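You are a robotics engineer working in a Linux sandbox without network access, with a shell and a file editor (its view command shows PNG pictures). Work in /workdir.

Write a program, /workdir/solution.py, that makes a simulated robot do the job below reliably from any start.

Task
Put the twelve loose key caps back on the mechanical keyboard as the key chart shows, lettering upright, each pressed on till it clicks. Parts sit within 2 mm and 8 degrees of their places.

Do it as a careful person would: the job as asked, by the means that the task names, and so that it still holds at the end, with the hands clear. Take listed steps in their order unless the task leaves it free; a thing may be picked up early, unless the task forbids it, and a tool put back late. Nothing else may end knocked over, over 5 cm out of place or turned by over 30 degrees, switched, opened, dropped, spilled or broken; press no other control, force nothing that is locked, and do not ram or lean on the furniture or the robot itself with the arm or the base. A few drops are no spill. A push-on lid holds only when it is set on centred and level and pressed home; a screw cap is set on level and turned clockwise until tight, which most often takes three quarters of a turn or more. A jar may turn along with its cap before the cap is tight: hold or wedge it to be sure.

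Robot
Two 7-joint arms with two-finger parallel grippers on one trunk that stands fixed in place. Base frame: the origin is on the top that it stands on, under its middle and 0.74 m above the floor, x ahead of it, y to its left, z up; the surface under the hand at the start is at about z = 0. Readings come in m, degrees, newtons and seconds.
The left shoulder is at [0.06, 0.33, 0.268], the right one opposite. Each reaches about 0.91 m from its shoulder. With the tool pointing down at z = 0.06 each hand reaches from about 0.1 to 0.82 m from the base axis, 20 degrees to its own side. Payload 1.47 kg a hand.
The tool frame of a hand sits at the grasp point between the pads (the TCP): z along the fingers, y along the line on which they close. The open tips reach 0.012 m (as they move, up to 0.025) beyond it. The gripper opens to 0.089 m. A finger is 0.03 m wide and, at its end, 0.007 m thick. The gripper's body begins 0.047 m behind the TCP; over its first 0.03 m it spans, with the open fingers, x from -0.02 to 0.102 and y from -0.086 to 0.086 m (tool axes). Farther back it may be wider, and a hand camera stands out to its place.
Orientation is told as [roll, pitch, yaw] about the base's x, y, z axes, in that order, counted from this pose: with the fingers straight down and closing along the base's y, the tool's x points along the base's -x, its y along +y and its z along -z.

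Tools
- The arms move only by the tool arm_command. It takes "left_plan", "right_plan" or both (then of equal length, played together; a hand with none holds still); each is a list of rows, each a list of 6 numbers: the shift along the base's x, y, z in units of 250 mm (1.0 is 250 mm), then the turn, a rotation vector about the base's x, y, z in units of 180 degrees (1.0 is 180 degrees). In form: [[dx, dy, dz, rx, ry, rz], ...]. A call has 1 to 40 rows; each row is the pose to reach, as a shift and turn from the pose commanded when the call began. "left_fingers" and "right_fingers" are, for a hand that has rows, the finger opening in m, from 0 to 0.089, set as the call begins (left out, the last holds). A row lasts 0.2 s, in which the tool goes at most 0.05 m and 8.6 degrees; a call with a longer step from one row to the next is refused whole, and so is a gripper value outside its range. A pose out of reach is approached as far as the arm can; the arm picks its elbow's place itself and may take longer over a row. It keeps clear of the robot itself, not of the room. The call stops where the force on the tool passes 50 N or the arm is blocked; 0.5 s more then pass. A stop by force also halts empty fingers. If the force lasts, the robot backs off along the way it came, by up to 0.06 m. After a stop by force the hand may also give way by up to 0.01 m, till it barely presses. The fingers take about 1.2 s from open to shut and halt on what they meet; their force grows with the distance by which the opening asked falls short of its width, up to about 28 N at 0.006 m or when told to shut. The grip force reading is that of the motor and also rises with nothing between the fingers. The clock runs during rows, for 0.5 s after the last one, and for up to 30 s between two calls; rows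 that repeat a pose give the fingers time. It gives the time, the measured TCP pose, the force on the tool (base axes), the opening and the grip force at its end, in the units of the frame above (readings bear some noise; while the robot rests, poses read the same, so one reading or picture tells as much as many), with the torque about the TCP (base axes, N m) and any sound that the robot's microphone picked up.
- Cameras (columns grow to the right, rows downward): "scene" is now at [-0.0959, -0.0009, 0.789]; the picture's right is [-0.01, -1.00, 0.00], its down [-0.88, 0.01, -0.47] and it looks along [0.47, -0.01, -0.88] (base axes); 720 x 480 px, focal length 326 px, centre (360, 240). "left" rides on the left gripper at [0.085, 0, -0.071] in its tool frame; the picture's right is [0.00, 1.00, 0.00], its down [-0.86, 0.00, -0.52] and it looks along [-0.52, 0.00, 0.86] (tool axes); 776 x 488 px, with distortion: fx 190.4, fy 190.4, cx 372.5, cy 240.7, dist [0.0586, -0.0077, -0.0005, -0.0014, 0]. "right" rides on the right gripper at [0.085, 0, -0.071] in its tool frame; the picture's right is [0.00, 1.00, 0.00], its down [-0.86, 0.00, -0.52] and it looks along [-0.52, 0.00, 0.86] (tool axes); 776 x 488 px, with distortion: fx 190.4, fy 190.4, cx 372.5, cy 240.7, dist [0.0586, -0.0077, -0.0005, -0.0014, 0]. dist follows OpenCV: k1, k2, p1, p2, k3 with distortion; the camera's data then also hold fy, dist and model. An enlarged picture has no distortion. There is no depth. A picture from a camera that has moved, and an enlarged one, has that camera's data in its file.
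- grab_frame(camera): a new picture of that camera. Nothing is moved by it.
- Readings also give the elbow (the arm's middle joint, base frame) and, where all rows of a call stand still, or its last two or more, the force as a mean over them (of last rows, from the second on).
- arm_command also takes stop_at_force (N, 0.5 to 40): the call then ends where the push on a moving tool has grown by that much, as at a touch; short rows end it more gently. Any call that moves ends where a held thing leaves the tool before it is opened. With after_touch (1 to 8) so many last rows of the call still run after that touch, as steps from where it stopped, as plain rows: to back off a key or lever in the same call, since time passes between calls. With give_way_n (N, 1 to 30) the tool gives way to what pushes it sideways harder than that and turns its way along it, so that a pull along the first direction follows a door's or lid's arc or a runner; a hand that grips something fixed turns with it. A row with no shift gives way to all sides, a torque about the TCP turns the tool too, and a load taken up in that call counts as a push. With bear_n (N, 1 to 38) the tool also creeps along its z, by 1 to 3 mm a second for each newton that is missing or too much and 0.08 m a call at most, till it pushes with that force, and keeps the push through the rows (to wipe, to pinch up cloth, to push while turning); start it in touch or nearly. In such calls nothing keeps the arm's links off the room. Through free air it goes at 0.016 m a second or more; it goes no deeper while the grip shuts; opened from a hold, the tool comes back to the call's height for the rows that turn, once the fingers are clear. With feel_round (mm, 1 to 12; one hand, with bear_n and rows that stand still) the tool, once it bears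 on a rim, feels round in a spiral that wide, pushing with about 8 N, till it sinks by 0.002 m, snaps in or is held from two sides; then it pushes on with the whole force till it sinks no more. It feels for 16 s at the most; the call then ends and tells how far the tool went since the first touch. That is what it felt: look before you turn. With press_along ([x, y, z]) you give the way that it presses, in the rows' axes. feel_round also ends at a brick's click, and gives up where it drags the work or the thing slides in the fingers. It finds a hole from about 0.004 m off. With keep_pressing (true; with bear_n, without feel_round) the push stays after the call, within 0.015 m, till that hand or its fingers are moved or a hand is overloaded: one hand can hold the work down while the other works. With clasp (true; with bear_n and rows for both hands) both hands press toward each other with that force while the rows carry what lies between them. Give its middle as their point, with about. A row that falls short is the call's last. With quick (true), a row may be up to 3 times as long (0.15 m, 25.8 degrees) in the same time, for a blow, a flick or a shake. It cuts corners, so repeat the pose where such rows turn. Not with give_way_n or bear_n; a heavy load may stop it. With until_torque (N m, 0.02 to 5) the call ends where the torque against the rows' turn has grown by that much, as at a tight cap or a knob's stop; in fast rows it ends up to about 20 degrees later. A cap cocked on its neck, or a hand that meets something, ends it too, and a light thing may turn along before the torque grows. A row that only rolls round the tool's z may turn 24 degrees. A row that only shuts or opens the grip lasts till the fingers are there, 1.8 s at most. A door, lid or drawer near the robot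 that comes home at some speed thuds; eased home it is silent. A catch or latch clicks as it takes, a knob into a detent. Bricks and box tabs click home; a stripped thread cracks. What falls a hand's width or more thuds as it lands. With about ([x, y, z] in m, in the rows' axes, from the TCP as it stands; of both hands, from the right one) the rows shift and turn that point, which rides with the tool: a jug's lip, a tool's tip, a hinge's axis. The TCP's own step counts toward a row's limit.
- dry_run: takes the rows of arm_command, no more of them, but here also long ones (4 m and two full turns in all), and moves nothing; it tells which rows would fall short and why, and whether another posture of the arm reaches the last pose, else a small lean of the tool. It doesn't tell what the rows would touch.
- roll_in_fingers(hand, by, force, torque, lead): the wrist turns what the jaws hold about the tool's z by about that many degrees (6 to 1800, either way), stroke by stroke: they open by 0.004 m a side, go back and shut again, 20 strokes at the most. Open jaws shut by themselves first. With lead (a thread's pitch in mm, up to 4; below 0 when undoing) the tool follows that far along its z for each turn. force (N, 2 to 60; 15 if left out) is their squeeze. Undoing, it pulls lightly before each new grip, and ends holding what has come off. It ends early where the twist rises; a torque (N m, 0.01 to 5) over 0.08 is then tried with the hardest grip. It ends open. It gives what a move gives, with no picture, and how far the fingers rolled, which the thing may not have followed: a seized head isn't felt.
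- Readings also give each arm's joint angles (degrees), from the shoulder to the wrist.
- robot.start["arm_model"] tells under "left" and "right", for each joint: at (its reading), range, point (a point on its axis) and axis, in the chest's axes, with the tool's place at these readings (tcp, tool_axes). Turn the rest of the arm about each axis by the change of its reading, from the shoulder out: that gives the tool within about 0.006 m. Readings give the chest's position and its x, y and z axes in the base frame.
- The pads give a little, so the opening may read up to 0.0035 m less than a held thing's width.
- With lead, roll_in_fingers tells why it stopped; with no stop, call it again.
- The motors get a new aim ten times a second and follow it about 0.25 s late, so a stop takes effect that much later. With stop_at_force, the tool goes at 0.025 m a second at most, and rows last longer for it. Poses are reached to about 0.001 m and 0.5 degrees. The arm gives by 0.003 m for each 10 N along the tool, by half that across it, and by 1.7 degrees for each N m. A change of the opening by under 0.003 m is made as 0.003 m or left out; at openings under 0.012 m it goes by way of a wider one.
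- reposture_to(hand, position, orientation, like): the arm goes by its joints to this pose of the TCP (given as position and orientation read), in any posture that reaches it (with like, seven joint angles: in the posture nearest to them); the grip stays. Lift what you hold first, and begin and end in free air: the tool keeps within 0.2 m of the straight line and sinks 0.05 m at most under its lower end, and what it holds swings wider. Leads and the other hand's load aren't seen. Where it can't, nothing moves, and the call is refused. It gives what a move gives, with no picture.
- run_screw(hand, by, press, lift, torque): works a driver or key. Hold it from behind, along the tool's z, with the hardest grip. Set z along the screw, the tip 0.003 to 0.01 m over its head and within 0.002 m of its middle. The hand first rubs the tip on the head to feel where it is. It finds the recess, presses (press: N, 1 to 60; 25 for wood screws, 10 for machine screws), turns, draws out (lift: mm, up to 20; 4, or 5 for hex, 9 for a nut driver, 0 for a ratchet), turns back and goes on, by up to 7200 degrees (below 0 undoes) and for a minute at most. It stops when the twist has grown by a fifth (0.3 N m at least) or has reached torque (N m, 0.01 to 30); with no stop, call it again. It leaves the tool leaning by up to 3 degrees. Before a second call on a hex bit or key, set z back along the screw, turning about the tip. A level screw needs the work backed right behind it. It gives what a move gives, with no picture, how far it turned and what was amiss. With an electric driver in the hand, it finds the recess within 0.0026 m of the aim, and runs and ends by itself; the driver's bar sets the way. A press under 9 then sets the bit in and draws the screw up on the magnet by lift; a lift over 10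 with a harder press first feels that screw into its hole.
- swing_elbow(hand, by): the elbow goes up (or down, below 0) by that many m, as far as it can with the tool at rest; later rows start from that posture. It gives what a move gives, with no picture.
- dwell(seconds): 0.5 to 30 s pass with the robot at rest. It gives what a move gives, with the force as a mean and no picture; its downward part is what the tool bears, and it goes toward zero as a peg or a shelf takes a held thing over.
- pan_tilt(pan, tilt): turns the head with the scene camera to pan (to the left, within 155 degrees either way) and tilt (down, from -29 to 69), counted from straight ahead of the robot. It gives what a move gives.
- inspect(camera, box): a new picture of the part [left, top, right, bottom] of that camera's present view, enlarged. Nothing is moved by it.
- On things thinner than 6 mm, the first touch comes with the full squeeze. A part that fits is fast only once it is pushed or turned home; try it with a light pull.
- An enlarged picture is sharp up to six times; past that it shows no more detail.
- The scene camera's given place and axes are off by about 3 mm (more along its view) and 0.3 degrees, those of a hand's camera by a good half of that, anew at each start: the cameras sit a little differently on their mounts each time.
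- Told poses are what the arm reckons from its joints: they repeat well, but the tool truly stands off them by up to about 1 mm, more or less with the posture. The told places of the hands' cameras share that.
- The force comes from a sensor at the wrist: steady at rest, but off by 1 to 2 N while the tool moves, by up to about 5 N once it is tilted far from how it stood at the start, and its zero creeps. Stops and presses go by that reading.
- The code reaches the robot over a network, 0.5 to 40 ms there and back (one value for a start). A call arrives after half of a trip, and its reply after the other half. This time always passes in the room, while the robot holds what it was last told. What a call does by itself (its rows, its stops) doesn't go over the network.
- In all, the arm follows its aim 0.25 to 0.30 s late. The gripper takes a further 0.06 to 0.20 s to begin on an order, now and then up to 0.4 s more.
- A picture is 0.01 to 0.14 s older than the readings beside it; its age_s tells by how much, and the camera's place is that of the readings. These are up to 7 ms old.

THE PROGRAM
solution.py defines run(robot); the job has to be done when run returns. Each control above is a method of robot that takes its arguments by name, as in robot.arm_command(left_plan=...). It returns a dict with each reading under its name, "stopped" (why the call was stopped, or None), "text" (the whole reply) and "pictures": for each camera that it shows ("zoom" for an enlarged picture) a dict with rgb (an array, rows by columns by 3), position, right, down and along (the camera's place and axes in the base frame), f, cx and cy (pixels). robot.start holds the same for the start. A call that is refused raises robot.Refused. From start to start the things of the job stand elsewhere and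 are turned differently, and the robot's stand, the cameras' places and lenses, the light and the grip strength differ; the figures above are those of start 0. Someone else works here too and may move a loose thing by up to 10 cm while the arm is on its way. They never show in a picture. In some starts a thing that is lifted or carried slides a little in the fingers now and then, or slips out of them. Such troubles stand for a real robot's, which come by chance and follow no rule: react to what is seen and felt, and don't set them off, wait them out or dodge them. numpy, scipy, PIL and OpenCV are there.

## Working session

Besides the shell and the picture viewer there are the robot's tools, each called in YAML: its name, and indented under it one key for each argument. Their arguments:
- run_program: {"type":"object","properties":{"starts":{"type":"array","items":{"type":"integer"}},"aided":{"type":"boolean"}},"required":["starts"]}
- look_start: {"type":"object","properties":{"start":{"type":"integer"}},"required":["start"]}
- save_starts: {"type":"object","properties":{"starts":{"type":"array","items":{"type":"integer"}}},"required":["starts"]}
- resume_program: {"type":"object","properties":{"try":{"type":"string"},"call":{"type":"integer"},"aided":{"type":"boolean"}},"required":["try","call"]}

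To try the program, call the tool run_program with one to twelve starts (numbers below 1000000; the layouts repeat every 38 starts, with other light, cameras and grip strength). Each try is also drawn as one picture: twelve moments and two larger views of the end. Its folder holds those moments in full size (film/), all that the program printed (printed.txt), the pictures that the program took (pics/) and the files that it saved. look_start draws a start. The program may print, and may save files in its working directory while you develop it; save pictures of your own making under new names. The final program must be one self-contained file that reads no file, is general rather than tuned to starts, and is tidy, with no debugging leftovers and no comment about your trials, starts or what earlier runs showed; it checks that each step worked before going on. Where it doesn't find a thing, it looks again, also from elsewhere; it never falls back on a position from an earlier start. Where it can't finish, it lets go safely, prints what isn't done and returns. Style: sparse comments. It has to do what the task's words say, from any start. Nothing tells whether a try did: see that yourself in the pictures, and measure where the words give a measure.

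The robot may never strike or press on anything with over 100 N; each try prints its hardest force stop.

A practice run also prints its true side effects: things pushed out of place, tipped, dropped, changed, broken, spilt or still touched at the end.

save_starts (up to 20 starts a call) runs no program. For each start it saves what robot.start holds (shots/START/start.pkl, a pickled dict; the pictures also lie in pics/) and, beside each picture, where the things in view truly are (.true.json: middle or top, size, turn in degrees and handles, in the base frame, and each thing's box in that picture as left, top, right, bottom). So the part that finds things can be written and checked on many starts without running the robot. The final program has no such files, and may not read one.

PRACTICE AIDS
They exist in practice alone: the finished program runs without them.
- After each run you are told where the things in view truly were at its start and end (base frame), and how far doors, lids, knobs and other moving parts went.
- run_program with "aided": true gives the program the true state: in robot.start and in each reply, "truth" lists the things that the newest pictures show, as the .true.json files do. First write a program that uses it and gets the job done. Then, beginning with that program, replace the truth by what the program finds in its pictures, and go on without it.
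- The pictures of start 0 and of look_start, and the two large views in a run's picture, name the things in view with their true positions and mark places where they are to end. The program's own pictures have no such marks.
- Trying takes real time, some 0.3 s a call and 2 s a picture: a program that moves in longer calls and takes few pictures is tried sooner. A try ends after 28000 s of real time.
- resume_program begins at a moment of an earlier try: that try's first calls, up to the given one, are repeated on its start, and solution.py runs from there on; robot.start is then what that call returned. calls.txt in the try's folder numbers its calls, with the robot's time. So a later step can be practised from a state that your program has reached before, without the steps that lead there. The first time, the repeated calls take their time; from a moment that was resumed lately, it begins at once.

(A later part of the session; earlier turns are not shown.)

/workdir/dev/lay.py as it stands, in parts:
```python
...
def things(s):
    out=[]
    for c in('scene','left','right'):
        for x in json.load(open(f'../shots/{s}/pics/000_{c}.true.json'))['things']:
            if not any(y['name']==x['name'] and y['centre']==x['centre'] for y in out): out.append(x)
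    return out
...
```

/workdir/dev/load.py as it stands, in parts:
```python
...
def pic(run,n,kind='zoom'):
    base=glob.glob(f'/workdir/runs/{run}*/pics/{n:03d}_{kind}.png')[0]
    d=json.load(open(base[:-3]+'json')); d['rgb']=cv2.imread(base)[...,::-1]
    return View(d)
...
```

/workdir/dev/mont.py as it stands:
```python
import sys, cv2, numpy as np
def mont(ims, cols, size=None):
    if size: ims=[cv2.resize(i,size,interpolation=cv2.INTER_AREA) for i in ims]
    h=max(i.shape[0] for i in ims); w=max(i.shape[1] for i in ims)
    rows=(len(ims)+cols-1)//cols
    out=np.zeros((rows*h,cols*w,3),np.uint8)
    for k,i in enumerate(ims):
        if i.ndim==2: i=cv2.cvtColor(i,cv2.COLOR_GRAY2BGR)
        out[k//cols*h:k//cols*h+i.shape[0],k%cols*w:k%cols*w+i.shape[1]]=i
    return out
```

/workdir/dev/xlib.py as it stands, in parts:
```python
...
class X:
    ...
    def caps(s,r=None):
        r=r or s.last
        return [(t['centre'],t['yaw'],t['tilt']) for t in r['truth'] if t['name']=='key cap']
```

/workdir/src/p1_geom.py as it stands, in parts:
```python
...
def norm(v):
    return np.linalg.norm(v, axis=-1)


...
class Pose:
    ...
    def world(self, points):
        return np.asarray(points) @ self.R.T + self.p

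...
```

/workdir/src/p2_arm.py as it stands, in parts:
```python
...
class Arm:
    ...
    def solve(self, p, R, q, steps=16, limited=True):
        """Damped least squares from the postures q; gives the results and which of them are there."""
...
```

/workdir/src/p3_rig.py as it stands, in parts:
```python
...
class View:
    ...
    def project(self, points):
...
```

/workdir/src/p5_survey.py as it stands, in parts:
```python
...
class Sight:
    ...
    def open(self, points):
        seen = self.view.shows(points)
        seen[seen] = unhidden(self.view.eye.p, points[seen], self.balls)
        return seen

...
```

View /tmp/b.png

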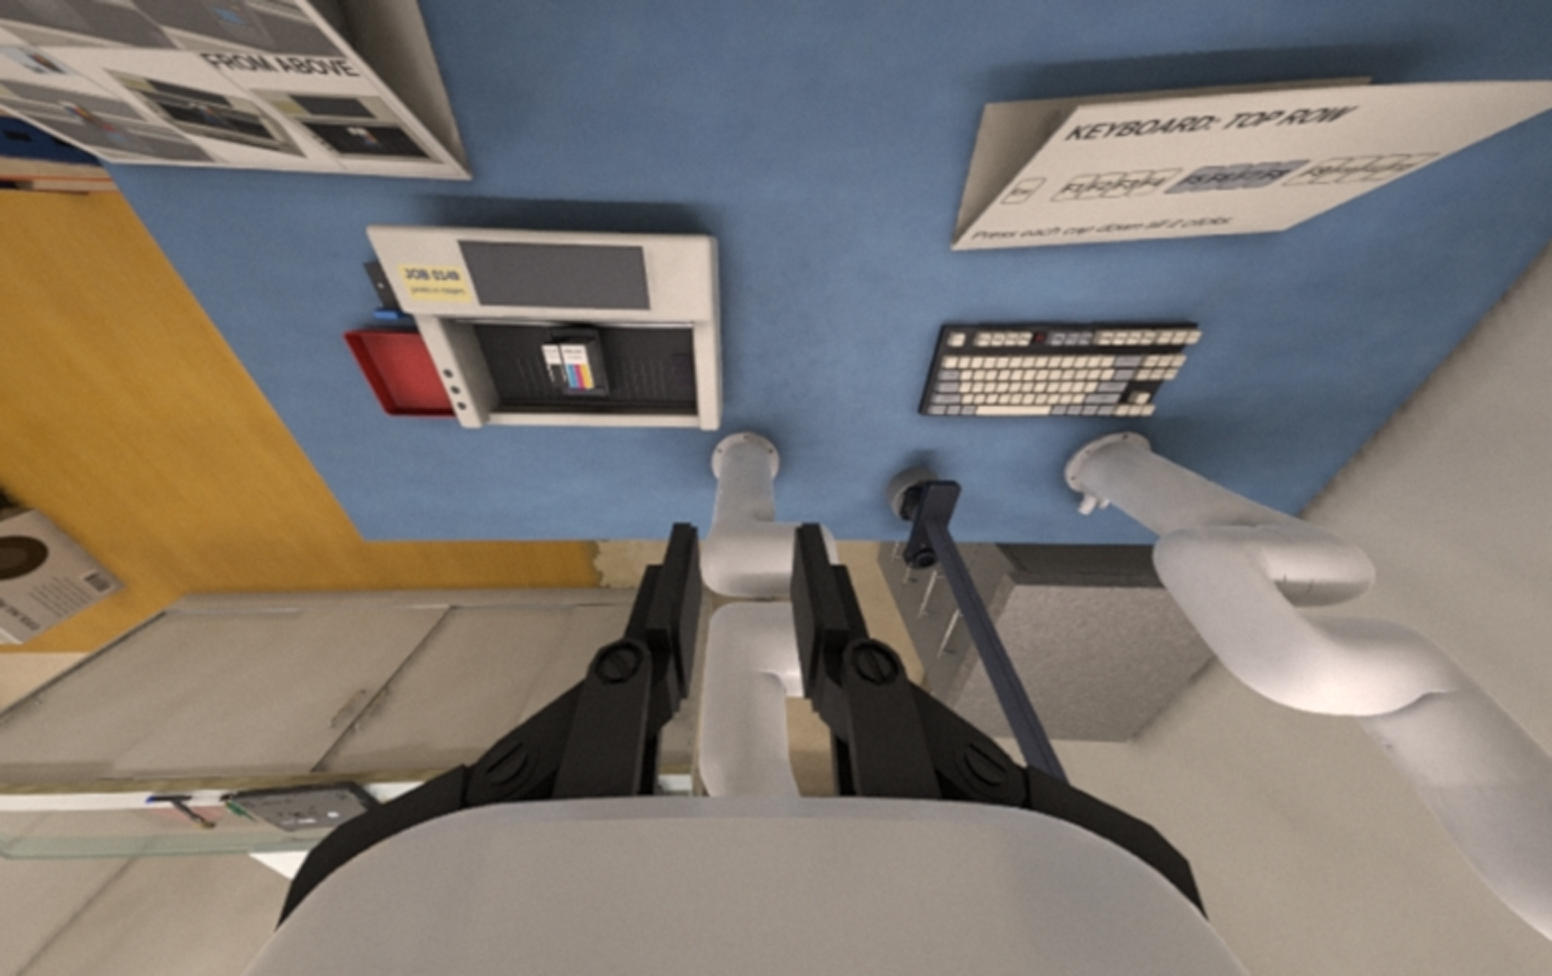

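```bash
cd /workdir && cat src/p5_survey.py
```

```text
# ---------------------------------------------------------------- finding things on the desk

# Keys in pitches: row's middle, from, to, brightness.
KEYS = [(y, 0, 15, 0.6) for y in (1.2, 0.2, -0.8, -1.8, -2.8)] + [
    (1.2, 0, 13, 1), (0.2, 1.5, 13.5, 1), (-0.8, 1.75, 12.75, 1), (-1.8, 2.25, 12.25, 1), (-2.8, 3.75, 10, 1),
    (2.8, 0, 1, 1), (-1.8, 16.25, 17.25, 1)] + [(y, 15.25, 18.25, 1) for y in (2.8, 1.2, 0.2, -2.8)]


def blueness(view):
    rgb = cv2.GaussianBlur(view.rgb.astype(np.float32), (0, 0), 0.7) + 4
    return np.log(rgb[..., 2] / rgb[..., 0])


def desk_tint(view):
    points = grid(span(0.3, 0.01) + 0.3, span(0.55, 0.01))
    values = view.sample(points, blueness(view))[view.shows(points)]
    return np.median(values[np.abs(values - np.percentile(values, 85)) < 0.1])


def disc(radius):
    return cv2.getStructuringElement(cv2.MORPH_ELLIPSE, (2 * radius + 1,) * 2)


def unhidden(eye, points, balls):
    """Which points no ball hides from the eye."""
    middles, radius = balls
    towards, far = middles - eye, norm(middles - eye)
    keep = far > radius + 0.012
    towards, edge = (towards / far[:, None])[keep], np.sqrt(1 - (radius[keep] / far[keep]) ** 2)
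    rays = (points - eye).reshape(-1, 3).astype(np.float32)
    rays /= norm(rays)[:, None]
    clear = [(part @ np.float32(towards.T) < edge).all(1) for part in np.array_split(rays, len(rays) // 4000 + 1)]
    return np.concatenate(clear).reshape(points.shape[:-1])


def unblocked(eye, points, room):
    """Which points neither the keyboard nor the chart hides from the eye."""
    rays = eye - points
    heights = (0.002, 0.012, 0.025, 0.05, 0.08, 0.11, 0.14, 0.16, 0.172)
    return np.all([room.to_things(points + rays * np.minimum(height / rays[..., 2:], 1)) > 0.003
                   for height in heights], 0)


class Sight:
    """A plain picture of the desk, with what the robot hid of it."""

    def __init__(self, view, tint, balls):
        self.view, self.balls = view, balls
        self.off_desk = tint - blueness(view)

    def open(self, points):
        seen = self.view.shows(points)
        seen[seen] = unhidden(self.view.eye.p, points[seen], self.balls)
        return seen

    def desk(self, points):
        return (np.abs(self.view.sample(points, self.off_desk)) < 0.13) & self.view.shows(points)

    def bare(self, points):
        """Whether nothing but the desk shows at all these points."""
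        return bool(self.view.shows(points).all() and (self.view.sample(points, self.off_desk) < 0.07).all())

    def spots(self, room):
        """Places of the small things that lie on the desk."""
        points = cv2.resize(room.cells(), None, fx=2, fy=2, interpolation=cv2.INTER_LINEAR) + TOP / 2
        off = np.clip(self.view.sample(points, self.off_desk), 0, 0.3)
        small = cv2.GaussianBlur(cv2.morphologyEx(off, cv2.MORPH_TOPHAT, disc(8)), (0, 0), 2)
        peaks = (small == cv2.dilate(small, disc(6))) & (small > 0.06)
        points = points[peaks][np.argsort(-small[peaks])]
        return points[self.open(points) & unblocked(self.view.eye.p, points, room) & room.on_desk(points)]


def measure_desk(room, sights):
    """Takes the desk's far and side edges as walls."""
    points = room.cells()
    desk = cv2.morphologyEx(np.any([sight.desk(points) for sight in sights], 0).astype(np.uint8),
                            cv2.MORPH_OPEN, disc(2))
    xs, ys = points[desk.sum(1) > 12, 0, 0], points[0, desk.sum(0) > 12, 1]
    if not len(xs) or not len(ys):
        raise Trouble("the desk is not in view")
    room.desk = np.array([[xs.min(), ys.min()], [xs.max(), ys.max()]])


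def scan(image, pattern, cell, middle, yaws):
    """Where the pattern matches best in a square top view round this middle: score and pose."""
    best, half = (-1.0, None), (len(image) - 1) / 2
    for yaw in yaws:
        turned = cv2.warpAffine(image, cv2.getRotationMatrix2D((half, half), float(yaw), 1), image.shape)
        scores = cv2.matchTemplate(turned, pattern, cv2.TM_CCOEFF_NORMED)
        _, score, _, corner = cv2.minMaxLoc(scores)
        if score > best[0]:
            offset = (corner + (np.array(pattern.shape[::-1]) - 1) / 2 - half) * cell
            best = score, Pose.flat(*middle[:2], yaw) * Pose.flat(*offset, 0)
    return best


def key_blocks(seated):
    middles = {number: SLOT_X[number - 1] / PITCH + 9.125 for number in seated}
    return KEYS + [(ROW_Y / PITCH, x - 0.5, x + 0.5, 0.6 if group(number) == 1 else 1) for number, x in middles.items()]


def keyboard_pattern(cell, seated):
    points = grid(span(0.178, cell), span(0.068, cell), KEY_TOP - 0.003)
    x, y = points[..., 0] / PITCH + 9.125, points[..., 1] / PITCH
    shades, soft = np.zeros(x.shape, np.float32), max(cell, 0.005) / PITCH
    for row, begin, end, level in key_blocks(seated):
        inside = np.minimum(np.minimum(x - begin, end - x), 0.52 - np.abs(y - row))
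        shades = np.maximum(shades, level * np.clip(inside / soft + 0.4, 0, 1))
    return points, shades.astype(np.float32)


def find_keyboard(views, seated):
    """The keyboard's pose, as the median over the views that agree with the best one; None if none shows it."""
    cell, middle, found = 0.006, [0.3, 0], []
    points = grid(span(0.8, cell) + middle[0], span(0.8, cell) + middle[1], KEY_TOP)
    grain = np.random.default_rng(0).normal(0, 6, points.shape[:2]).astype(np.float32)
    for view in views:
        image = view.sample(points, cv2.GaussianBlur(view.gray, (0, 0), 1)) + grain
        _, guess = scan(image, keyboard_pattern(cell, seated)[1], cell, middle, range(0, 360, 5))
        found.append(align(view, guess, *keyboard_pattern(0.002, seated), (10, 10, 0, 0, 0, 4)))
    best, top = max(found, key=lambda match: match[1])
    note("  keyboard", *[f"{score:.2f} {(pose.p[:2] * 1000).round(1)} {pose.yaw:.1f}" for pose, score in found])
    if top < 0.6:
        return None
    offs = [best.inverse() * pose for pose, score in found if score > top - 0.15 and pose.near(best, 0.015, 3)]
    return best * Pose.flat(*np.median([(*off.p[:2], off.yaw) for off in offs], 0))


def covered(room, sights, points):
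    """1 where something covers the desk in every sight, -1 where the desk shows, 0 where it is hidden."""
    seen = [sight.open(points) & unblocked(sight.view.eye.p, points, room) for sight in sights]
    desk = np.any([sight.desk(points) for sight in sights], 0)
    return np.where(desk, -1, np.any(seen, 0)).astype(np.float32)


def find_chart(room, sights):
    """The tent card behind the keyboard, by the front and the ends of its foot."""
    cell, middle = 0.003, room.keyboard.world([0, 0.25, 0])
    room.chart = None
    points = grid(span(0.42, cell) + middle[0], span(0.42, cell) + middle[1])
    image = np.where(room.to_keyboard(points) < 0.02, -1, covered(room, sights, points)).astype(np.float32)
    foot = grid(span(CHART[0] / 2 + 0.03, cell), span(0.03, cell))
    pattern = np.float32((np.abs(foot[..., 0]) < CHART[0] / 2) & (foot[..., 1] > 0))
    score, front = scan(cv2.GaussianBlur(image, (0, 0), 1), pattern, cell, middle, room.keyboard.yaw + span(40, 1))
    if score > 0.75:
        room.chart = front * Pose.flat(0, CHART[1] / 2, 0)


def map_clutter(room, sights):
    points = room.cells()
    room.clutter = None
    things = (covered(room, sights, points) > 0) & room.on_desk(points) & (room.to_things(points) > 0.015)
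    things = cv2.morphologyEx(things.astype(np.uint8), cv2.MORPH_OPEN, disc(4))
    room.clutter = np.minimum(cv2.distanceTransform(1 - things, cv2.DIST_L2, 5) * room.CELL, 1)
```

```bash
cd /workdir && python3 -c "
import cv2,numpy as np
b=cv2.imread('runs/042_start72/pics/540_scene.png')[380:480,400:720]
c=cv2.imread('runs/042_start72/pics/542_right.png')[230:400,380:560]
a=cv2.imread('runs/042_start72/pics/541_left.png')[250:400,420:640]
b=cv2.resize(b,None,fx=4,fy=4,interpolation=cv2.INTER_CUBIC)
c=cv2.resize(c,None,fx=3,fy=3,interpolation=cv2.INTER_CUBIC)
a=cv2.resize(a,None,fx=3,fy=3,interpolation=cv2.INTER_CUBIC)
o=np.zeros((920,1280,3),np.uint8); o[:400]=b; o[410:410+510,:540]=c; o[410:410+450,600:600+660]=a
cv2.imwrite('/tmp/b.png',np.clip(o*1.3,0,255).astype(np.uint8))
"; cat dev/load.py; cat dev/v1.py; cat runs/042_start72/pics/541_left.json
```

```text
import pickle,glob,json,sys,os,zlib
sys.path.insert(0,'/workdir/dev')
exec(''.join(open(p).read() for p in sorted(glob.glob('/workdir/src/p?_*.py'))))
_h=open('/workdir/dev/harness.py').read()
exec(_h[_h.index('def freeze'):_h.index('KEEP_RGB = [')])
import time
from mont import mont
np.set_printoptions(precision=4,suppress=True,linewidth=200)
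def note(*a): pass
def views(run):
    out=[]
    for e in pickle.load(open(glob.glob(f'/workdir/runs/{run}*/log.pkl')[0],'rb')):
        v=View.__new__(View); v.rgb=e['rgb']; v.eye=Pose(*e['eye']); v.focal=e['focal']; v.centre=e['centre']; v.lens=e['lens']; v.size=np.array(v.rgb.shape[1::-1])
        v.tag=e['tag']; v.hand=e['hand']; v.tool=e['tool'] and Pose(*e['tool']); v.width=e['width']; out.append(v)
    return out
def save(name,im): cv2.imwrite(name,im[...,::-1] if im.ndim==3 else im)
def pic(run,n,kind='zoom'):
    base=glob.glob(f'/workdir/runs/{run}*/pics/{n:03d}_{kind}.png')[0]
    d=json.load(open(base[:-3]+'json')); d['rgb']=cv2.imread(base)[...,::-1]
    return View(d)
def records(run,name):
    f=open(glob.glob(f'/workdir/runs/{run}/{name}.pkl')[0],'rb'); out=[]
    try:
        while True: out.append(thaw(pickle.loads(zlib.decompress(pickle.load(f))),{}))
    except EOFError: return out
_files={}
def fill(run,v):
    import at
    if run not in _files:
        calls,files=at.pics(run); _files[run]=dict(zip([int(c[0]) for c in calls][::-1],files[::-1]))
    v.file=_files[run][v.call]; v.rgb=np.ascontiguousarray(cv2.imread(v.file)[...,::-1]); return v
# offline: plan the picks of all caps near the robot's body in all layouts
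exec(open('/workdir/dev/load.py').read())
os.chdir('/workdir/dev'); from lay import things
class Fake:
    def __init__(s,st): s.start=st
def make(s):
    job=Job(Fake(pickle.load(open(f'/workdir/shots/{s}/start.pkl','rb')))); T=things(s); room=job.room
    ch=[t for t in T if t['name']=='key chart']; kb=[t for t in T if t['name']=='mechanical keyboard']
    if kb: room.keyboard=Pose.flat(*kb[0]['centre'][:2],-90)
    else: room.keyboard=find_keyboard(list(job.rig.plain.values()),[.3,0],.8)[1]
    if ch: room.chart=Pose.flat(*ch[0]['centre'][:2],ch[0]['yaw'])
    k=room.keyboard.p; room.desk=np.array([[k[0]-.365,k[1]-.58],[k[0]+.45,1.14]])
    room.clutter=np.maximum(box_distance(room.cells(),[k[0]-.12,k[1]+.52,-1],[k[0]+.4,k[1]+1,1]),0)
    job.parked=set(HANDS)
    for h in HANDS: job.rig.state[h+'_joint angles']=list(PARK*job.rig.arms[h].sign); job.rig.state[h+'_width']=.03
    job.caps=[Cap(Pose.flat(*t["centre"][:2],t["yaw"]),None,1,0,99) for t in T if t['name']=='key cap']
    return job
if __name__=='__main__':
  for s in map(int,sys.argv[1:]):
    job=make(s)
    for cap in job.caps:
        p=cap.pose.p[:2]; d=min(norm(p-[.06,.33]),norm(p-[.06,-.33]),norm(p)+.01)
        if d>.112: continue
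        cap.number=6; cap.tries=0; t=time.time()
        try: _,g,v=job.choose() or (_ for _ in ()).throw(Trouble("none"))
        except Trouble as e: print(s,p,e); cap.number=None; cap.tries=99; continue
        cap.number=None; cap.tries=99; t1=time.time()
        sp=job.space(v.hand,g.opening,planned=False); r=sp.route(job.rig.joints(v.hand),v.q)
        print(s,p,round(d*1000),v.hand[0],(g.side,g.lean,g.skew,g.offset,g.opening),v.q.round().astype(int),round(v.cost),'route',r and len(r),'t %.1f %.1f'%(t1-t,time.time()-t1),flush=True)
{"position": [0.4066, 0.33, 0.6445], "right": [0.0015, -1.0, 0.0008], "down": [-0.8546, -0.001, 0.5194], "along": [-0.5194, -0.0015, -0.8545], "f": 190.4, "cx": 372.5, "cy": 240.7, "fy": 190.4, "dist": [0.0586, -0.0077, -0.0005, -0.0014, 0], "model": "radial", "age_s": 0.018}
```

View /tmp/b.png

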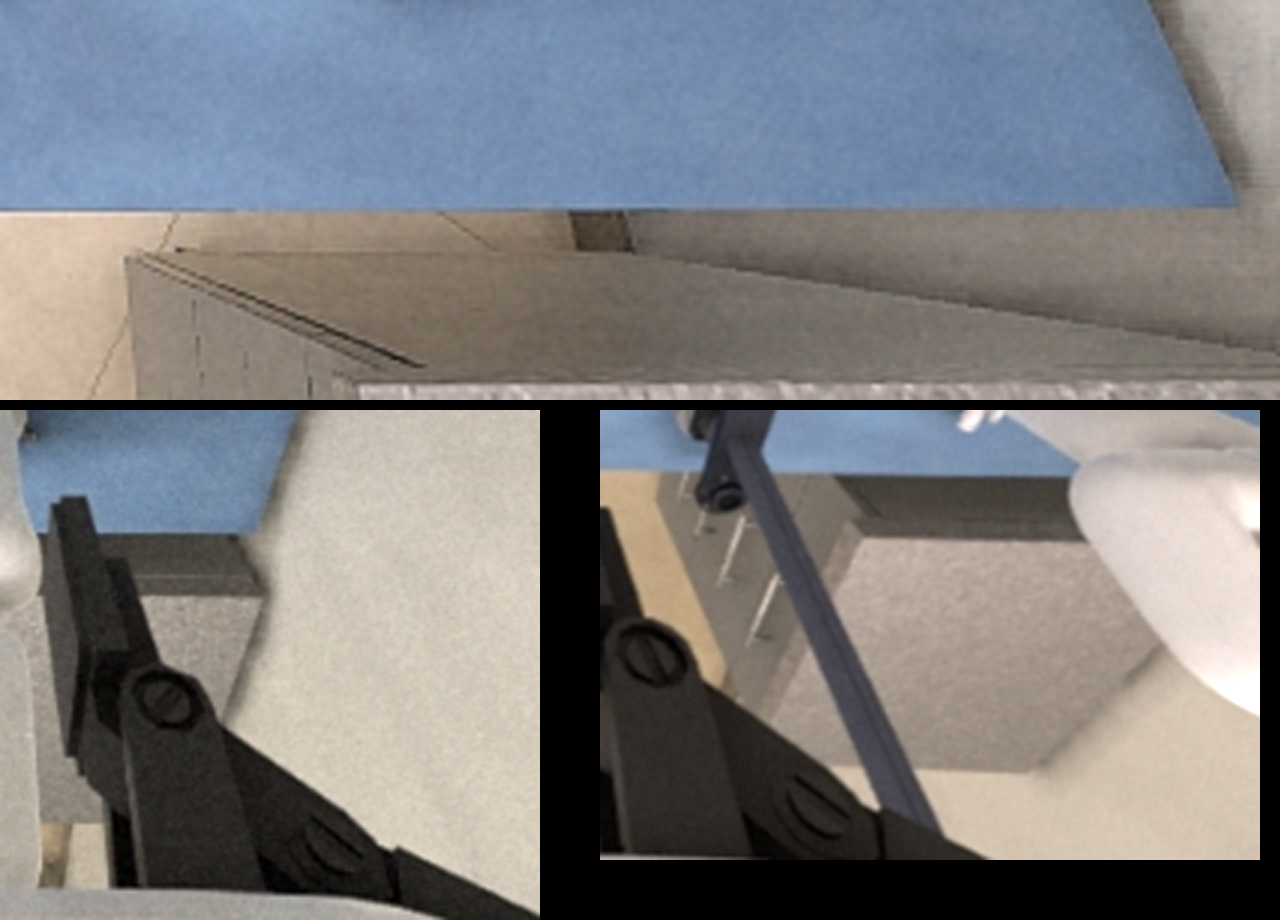

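```bash
cd /workdir && cat > dev/tri.py <<'E'
exec(open('/workdir/dev/load.py').read())
def ray(v,px):
    f=lambda d: v.project(v.eye.world(np.array([d[0],d[1],1.])))-px
    d=least_squares(f,(np.array(px)-v.centre)/v.focal*.9).x
    r=v.eye.R@np.array([*d,1.]); return v.eye.p,r/norm(r)
def meet(rays):
    A=sum(np.eye(3)-np.outer(d,d) for p,d in rays); b=sum((np.eye(3)-np.outer(d,d))@p for p,d in rays)
    x=np.linalg.solve(A,b); return x,[norm(np.cross(x-p,d)) for p,d in rays]
def onz(r,z): p,d=r; return p+d*(z-p[2])/d[2]
if __name__=='__main__':
    s,l,r=pic('042_start72',540,'scene'),pic('042_start72',541,'left'),pic('042_start72',542,'right')
    x,e=meet([ray(s,(489.5,476)),ray(l,(507.3,292.7))]); print(x,e)
    print(onz(ray(r,(467.3,292.3)),x[2]), onz(ray(l,(420+(1035-600)/3,250+(772-410)/3)),x[2]))
    print('desk',onz(ray(s,(400+1235/4,380+207/4)),0),onz(ray(l,(180,270)),0))
    print('floor left',onz(ray(l,(93,298)),-.74),onz(ray(l,(290,300)),-.74))
E
python3 dev/tri.py; cat dev/lay.py | head -30; python3 - <<'E'
import sys; sys.path.insert(0,'/workdir/dev')
import os; os.chdir('/workdir/dev')
from lay import things
import numpy as np
for s in range(38):
    try: T=things(s)
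    except Exception as e: print(s,e); continue
    kb=[t for t in T if t['name']=='mechanical keyboard']; caps=np.array([t['centre'][:2] for t in T if t['name']=='key cap'])
    d=np.minimum(np.linalg.norm(caps-[.06,.33],axis=1),np.linalg.norm(caps-[.06,-.33],axis=1)); m=np.linalg.norm(caps,axis=1)
    print(s,np.round(kb[0]['centre'][:2],3) if kb else None,len(caps),'minx',caps[:,0].min(),'foot',np.round(np.sort(d)[:3]*1000),'mast',np.round(np.sort(m)[:2]*1000))
E
```

```text
[-0.2038 -0.2388  0.0606] [np.float64(0.0017611355769009815), np.float64(0.0017611355769009999)]
[-0.2017 -0.7345  0.0606] [-0.7996 -0.7509  0.0606]
desk [-0.1359 -0.7383  0.    ] [-0.1309  1.1229  0.    ]
floor left [-1.0772  2.951  -0.74  ] [-1.1572  1.1707 -0.74  ]
import json,pickle,numpy as np,cv2
from mont import mont
def things(s):
    out=[]
    for c in('scene','left','right'):
        for x in json.load(open(f'../shots/{s}/pics/000_{c}.true.json'))['things']:
            if not any(y['name']==x['name'] and y['centre']==x['centre'] for y in out): out.append(x)
    return out
if __name__=='__main__':
    ims=[]
    for s in range(38):
        t=things(s); st=pickle.load(open(f'../shots/{s}/start.pkl','rb'))
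        im=np.full((210,390,3),255,np.uint8)
        P=lambda x,y:(int(165-y*250),int(175-x*250))
        for y in(.33,-.33): cv2.circle(im,P(.06,y),int(.063*250),(128,128,128),1)
        cv2.circle(im,P(-0.02,0),10,(0,0,0),1)
        for x in t:
            if x['name']=='key cap': cv2.circle(im,P(*x['centre'][:2]),2,(0,0,255),-1)
            else:
                a=np.radians(x['yaw']);R=np.array([[np.cos(a),-np.sin(a)],[np.sin(a),np.cos(a)]])
                c=[P(*(np.array(x['centre'][:2])+R@(np.array(x['size'][:2])*k/2))) for k in([1,1],[1,-1],[-1,-1],[-1,1])]
                cv2.polylines(im,[np.array(c)],True,(255,0,0),1)
        for h in('left','right'): cv2.drawMarker(im,P(*st[h+'_position'][:2]),(0,160,0),0,8)
        cv2.putText(im,f"{s} n={sum(x['name']=='key cap' for x in t)}",(5,15),0,.5,(0,0,0),1); cv2.rectangle(im,(0,0),(389,209),(0,0,0))
        ims.append(im)
        print(s,[(x['centre'][:2],x['yaw']) for x in t if x['name']=='mechanical keyboard'],st['left_position'],st['left_orientation'],st['right_position'],st['right_orientation'],st['head pan, tilt'],st['pictures']['scene']['position'],st['pictures']['scene']['f'],st['pictures']['left']['f'],st['pictures']['right']['f'])
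    cv2.imwrite('lay.png',mont(ims,5))
0 [0.18 0.05] 12 minx -0.054 foot [ 91. 111. 117.] mast [158. 161.]
1 [ 0.23 -0.05] 12 minx 0.026 foot [116. 144. 151.] mast [159. 174.]
2 [0.23 0.  ] 12 minx -0.013 foot [101. 118. 155.] mast [183. 207.]
3 None 12 minx 0.025 foot [142. 148. 211.] mast [188. 242.]
4 [ 0.28 -0.3 ] 11 minx 0.101 foot [173. 206. 212.] mast [163. 197.]
5 [0.18 0.05] 11 minx -0.009 foot [ 78.  96. 109.] mast [ 92. 228.]
6 None 12 minx 0.13 foot [126. 148. 221.] mast [177. 244.]
7 [0.23 0.05] 12 minx 0.011 foot [102. 121. 133.] mast [154. 208.]
8 [0.23 0.05] 12 minx -0.041 foot [126. 133. 134.] mast [76. 86.]
9 None 12 minx 0.097 foot [121. 231. 304.] mast [202. 260.]
10 [0.23 0.05] 11 minx 0.066 foot [119. 122. 157.] mast [ 97. 172.]
11 [ 0.28 -0.4 ] 12 minx 0.11 foot [ 98. 170. 269.] mast [233. 323.]
12 [ 0.23 -0.05] 11 minx -0.032 foot [ 87. 108. 113.] mast [146. 276.]
13 None 12 minx 0.084 foot [118. 162. 302.] mast [153. 278.]
14 None 12 minx 0.013 foot [131. 191. 250.] mast [208. 234.]
15 [ 0.28 -0.3 ] 12 minx 0.054 foot [101. 231. 265.] mast [215. 242.]
16 None 12 minx 0.119 foot [140. 211. 232.] mast [159. 183.]
17 None 12 minx 0.077 foot [132. 230. 313.] mast [179. 208.]
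18 [0.23 0.05] 12 minx 0.06 foot [107. 135. 146.] mast [114. 194.]
19 [ 0.28 -0.3 ] 11 minx 0.111 foot [126. 276. 298.] mast [167. 232.]
20 [ 0.28 -0.3 ] 12 minx 0.078 foot [141. 187. 195.] mast [157. 226.]
21 None 12 minx 0.008 foot [114. 255. 263.] mast [105. 221.]
22 [ 0.28 -0.3 ] 11 minx 0.08 foot [111. 236. 246.] mast [294. 307.]
23 [ 0.23 -0.05] 11 minx -0.013 foot [113. 136. 138.] mast [113. 139.]
24 [ 0.23 -0.05] 12 minx 0.059 foot [112. 124. 150.] mast [133. 226.]
25 [0.23 0.05] 12 minx 0.103 foot [ 94. 133. 147.] mast [136. 152.]
26 None 12 minx 0.111 foot [103. 221. 254.] mast [135. 160.]
27 [ 0.23 -0.25] 11 minx 0.062 foot [ 88. 115. 209.] mast [151. 250.]
28 [ 0.23 -0.05] 11 minx 0.019 foot [119. 132. 163.] mast [182. 206.]
29 None 12 minx 0.076 foot [217. 272. 280.] mast [137. 143.]
30 None 12 minx 0.098 foot [ 89.  92. 275.] mast [177. 268.]
31 None 12 minx 0.103 foot [145. 173. 260.] mast [126. 222.]
32 [0.23 0.  ] 12 minx 0.047 foot [120. 125. 137.] mast [ 78. 211.]
33 [0.23 0.05] 11 minx 0.007 foot [171. 188. 205.] mast [ 99. 101.]
34 [ 0.23 -0.15] 12 minx 0.048 foot [ 73. 173. 188.] mast [116. 116.]
35 [ 0.28 -0.3 ] 12 minx 0.041 foot [ 76.  98. 175.] mast [165. 252.]
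36 [ 0.23 -0.15] 12 minx 0.083 foot [106. 126. 154.] mast [145. 204.]
37 [ 0.28 -0.3 ] 12 minx 0.074 foot [158. 254. 291.] mast [106. 210.]
```

```bash
cd /workdir && cat build.sh && cat dev/harness.py && cat dev/x5.py && python3 dev/v1.py 5 8 12 25 27 30 32 34 35 0 10 11 33
```

```text
python3 /workdir/dev/build.py "$@"


# ======== practice harness
import pickle, base64, zlib, time
np.set_printoptions(precision=4, suppress=True, linewidth=250)
CALLS = [0]; SERIAL = [0]


def note(*words):
    with open("notes.txt", "a") as f:
        print(*[np.round(w, 4) if isinstance(w, (float, np.ndarray)) else w for w in words], file=f)


class Counting:
    def __init__(self, robot):
        self._r, self.start, self.Refused = robot, robot.start, robot.Refused

    def __getattr__(self, name):
        f = getattr(self._r, name)

        def call(**k):
            r = f(**k)
            CALLS[0] += 1
            if name in ("arm_command", "reposture_to"):
                h = k.get("hand") or ("left" if "left_plan" in k else "right")
                with open("moves.txt", "a") as log:
                    print(CALLS[0], r["t"], name[:3], h[0], (np.array(k[h + "_plan"][-1][:3]) * 250).round(1) if name == "arm_command" else "", "at", np.array(r[h + "_position"]),
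                          np.array(r[h + "_orientation"]), "F", np.array(r[h + "_force"]), "w", r[h + "_width"], np.round(r[h + "_joint angles"]).astype(int), r.get("heard") or "", (r["stopped"] or "")[:200], file=log)
            if name == "grab_frame" and r.get("truth"):
                dump("truth.pkl", (CALLS[0], k["camera"], r["truth"]))
            return r
        return call


def freeze(x, memo):
    if type(x).__name__ in globals() and type(x) is globals()[type(x).__name__] and hasattr(x, "__dict__") and not isinstance(x, dict):
        if id(x) not in memo:
            memo[id(x)] = d = {"__class__": type(x).__name__}
            d.update({k: freeze(v, memo) for k, v in x.__dict__.items() if k not in ("robot", "gray", "shapes") and not (k == "rgb" and not KEEP_RGB[0])})
        return memo[id(x)]
    if type(x) is dict:
        return {k: freeze(v, memo) for k, v in x.items() if k not in ("pictures", "truth")}
    if type(x) in (list, tuple):
        return type(x)(freeze(v, memo) for v in x)
    return x


def thaw(x, memo):
    if type(x) is dict and "__class__" in x:
        if id(x) not in memo:
            memo[id(x)] = o = object.__new__(globals()[x["__class__"]])
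            o.__dict__.update({k: thaw(v, memo) for k, v in x.items() if k != "__class__"})
            if x["__class__"] == "Arm":
                o.shapes = {}
        return memo[id(x)]
    if type(x) is dict:
        return {k: thaw(v, memo) for k, v in x.items()}
    if type(x) in (list, tuple):
        return type(x)(thaw(v, memo) for v in x)
    return x


KEEP_RGB = [False]


def dump(name, x, rgb=False):
    KEEP_RGB[0] = rgb
    with open(name, "ab") as f:
        pickle.dump(zlib.compress(pickle.dumps(freeze(x, {})), 1), f)


_placed, _read_cap, _step, _reposture, _back_off = Rig.placed, read_cap, Job.step, Rig.reposture, Job.back_off


def placed(self, name, view):
    SERIAL[0] += 1
    view.serial, view.call, view.name = SERIAL[0], CALLS[0], name
    view = _placed(self, name, view)
    dump("views.pkl", view)
    return view


def read_cap(view, guess, reach=0.005):
    r = _read_cap(view, guess, reach)
    dump("reads.pkl", (view, guess, reach, r))
    return r


def step(self):
    note("@", CALLS[0], "t", self.rig.state["t"])
    dump("states.pkl", (CALLS[0], self))
    return _step(self)


def back_off(self):
    note("@", CALLS[0], "t", self.rig.state["t"], "back off")
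    dump("states.pkl", (CALLS[0], self))
    return _back_off(self)


def reposture(self, hand, q, goal=None, splits=2):
    if splits < 2:
        note("  SPLIT @", CALLS[0], splits, hand, self.joints(hand).round().tolist(), q.round().tolist())
    return _reposture(self, hand, q, goal, splits)


Rig.placed, Job.step, Rig.reposture, Job.back_off = placed, step, reposture, back_off
RESUME = None


def run(robot):
    robot = Counting(robot)
    if RESUME:
        CALLS[0], job = thaw(pickle.loads(zlib.decompress(base64.b64decode(RESUME))), {})
        job.rig.robot = robot
        Job.begin = lambda self: None
    else:
        job = Job(robot)
    (experiment if "experiment" in globals() else Job.run)(job)
def experiment(job):
    rig = job.rig
    rng = np.random.default_rng(int(abs(rig.joints("left")).sum() * 10 + rig.plain["scene"].rgb.sum()) % 100000)
    dropped, carry = {}, Job.carry
    MODES = globals().get("DROP_MODES", ["slot", "slot", "slot", "behind"])

    def dropping(self):
        hold = self.held
        if not hold.square or dropped.get(hold.number, 0) >= 1 or rng.random() < 0.25:
            return carry(self)
        hand, kb, mode = hold.hand, self.room.keyboard, MODES[rng.integers(len(MODES))]
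        seats = self.seats(hand, hold.number, [hold.pose.inverse()])
        if not seats:
            return carry(self)
        dropped[hold.number] = dropped.get(hold.number, 0) + 1
        if mode == "desk":
            self.check(rig.shift(hand, UP * rng.uniform(0, 0.06)))
            by = np.r_[rng.normal(0, 0.01, 2), 0.03]
        else:
            self.approach(self.nearest(seats))
            if mode == "keys":
                self.check(rig.shift(hand, kb.R @ [rng.uniform(-0.03, 0.03), -rng.uniform(0.02, 0.09), rng.uniform(0, 0.04)]))
            if mode == "behind":
                self.check(rig.shift(hand, kb.R @ [rng.uniform(-0.01, 0.01), rng.uniform(0.012, 0.03), 0.01]))
            if mode == "low":
                self.look_at_row(hand, hold.number)
                home = slot_pose(self.room.keyboard, hold.number) * hold.pose.inverse()
                self.check(rig.move(hand, home.shifted(UP * rng.uniform(0.007, 0.02)), step=0.01))
            by = np.r_[rng.normal(0, 0.012, 2), 0.01] * (mode != "low")
        note("INJECT", mode, hold.number, kb.local(rig.pose(hand).p))
        aim = rig.aim[hand]
        rig.move(hand, Pose(aim.p + by, Rotation.from_rotvec(rng.normal(0, 5, 3) * (mode != "low"), degrees=True).as_matrix() @ aim.R), step=0.008, rest=2, fingers=0.03)
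        rig.shift(hand, UP * 0.03, fingers=0.0, rest=4)
        self.check(None)

    Job.carry = dropping
    job.run()
5 [ 0.02  -0.227] 110 l (180, -24, 0, 0, 0.034) [  57   23   35  128  -64   18 -113] 48 route 4 t 0.7 1.6
5 [ 0.031 -0.087] 102 l (270, -12, -15, 0, 0.034) [ 38  15  50 134  -1  42  65] 67 route 1 t 0.7 0.0
5 [-0.009  0.245] 109 r (270, 24, 0, 0, 0.034) [ 56  27  37 125 -56  14  42] 167 route 6 t 0.6 3.4
5 [0.04  0.255] 78 l (180, 54, 0, 0.003, 0.034) [  24   15   62  153   -7   75 -166] 326 route 2 t 0.6 0.3
5 [ 0.143 -0.282] 96 l (0, -24, 0, 0, 0.034) [ 52  36  25 103  14  37  97] 41 route 1 t 0.3 0.0
8 [-0.041 -0.064] 86 r (270, -24, 0, 0, 0.034) [ 99  11  49 150 126 -41 145] 129 route 14 t 0.2 2.2
8 [0.016 0.084] 96 r (0, -12, 0, 0, 0.034) [ 34  26  61 127 -21  52  46] 202 route 2 t 0.8 0.4
12 [ 0.105 -0.255] 87 l (0, 44, 0, 0, 0.034) [  73   23    5  124   93   27 -129] 93 route 1 t 0.2 0.0
12 [-0.032  0.274] 108 l (270, 54, 0, 0, 0.034) [ 56 -25 115 148  12  77 157] 146 route 2 t 0.2 1.2
25 [0.152 0.313] 94 r (180, -24, 0, 0, 0.034) [55 48 25 81  7 54 85] 91 route 1 t 0.2 0.0
27 [ 0.062 -0.242] 88 l (0, -34, 0, 0, 0.034) [  91   34  -24  114  -99  -36 -113] 100 route 3 t 0.3 0.8Traceback (most recent call last):
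  File "/workdir/dev/v1.py", line 20, in <module>
    job=make(s)
  File "/workdir/dev/v1.py", line 10, in make
    else: room.keyboard=find_keyboard(list(job.rig.plain.values()),[.3,0],.8)[1]
                        ~~~~~~~~~~~~~^^^^^^^^^^^^^^^^^^^^^^^^^^^^^^^^^^^^^^^^
TypeError: find_keyboard() takes 2 positional arguments but 3 were given
```

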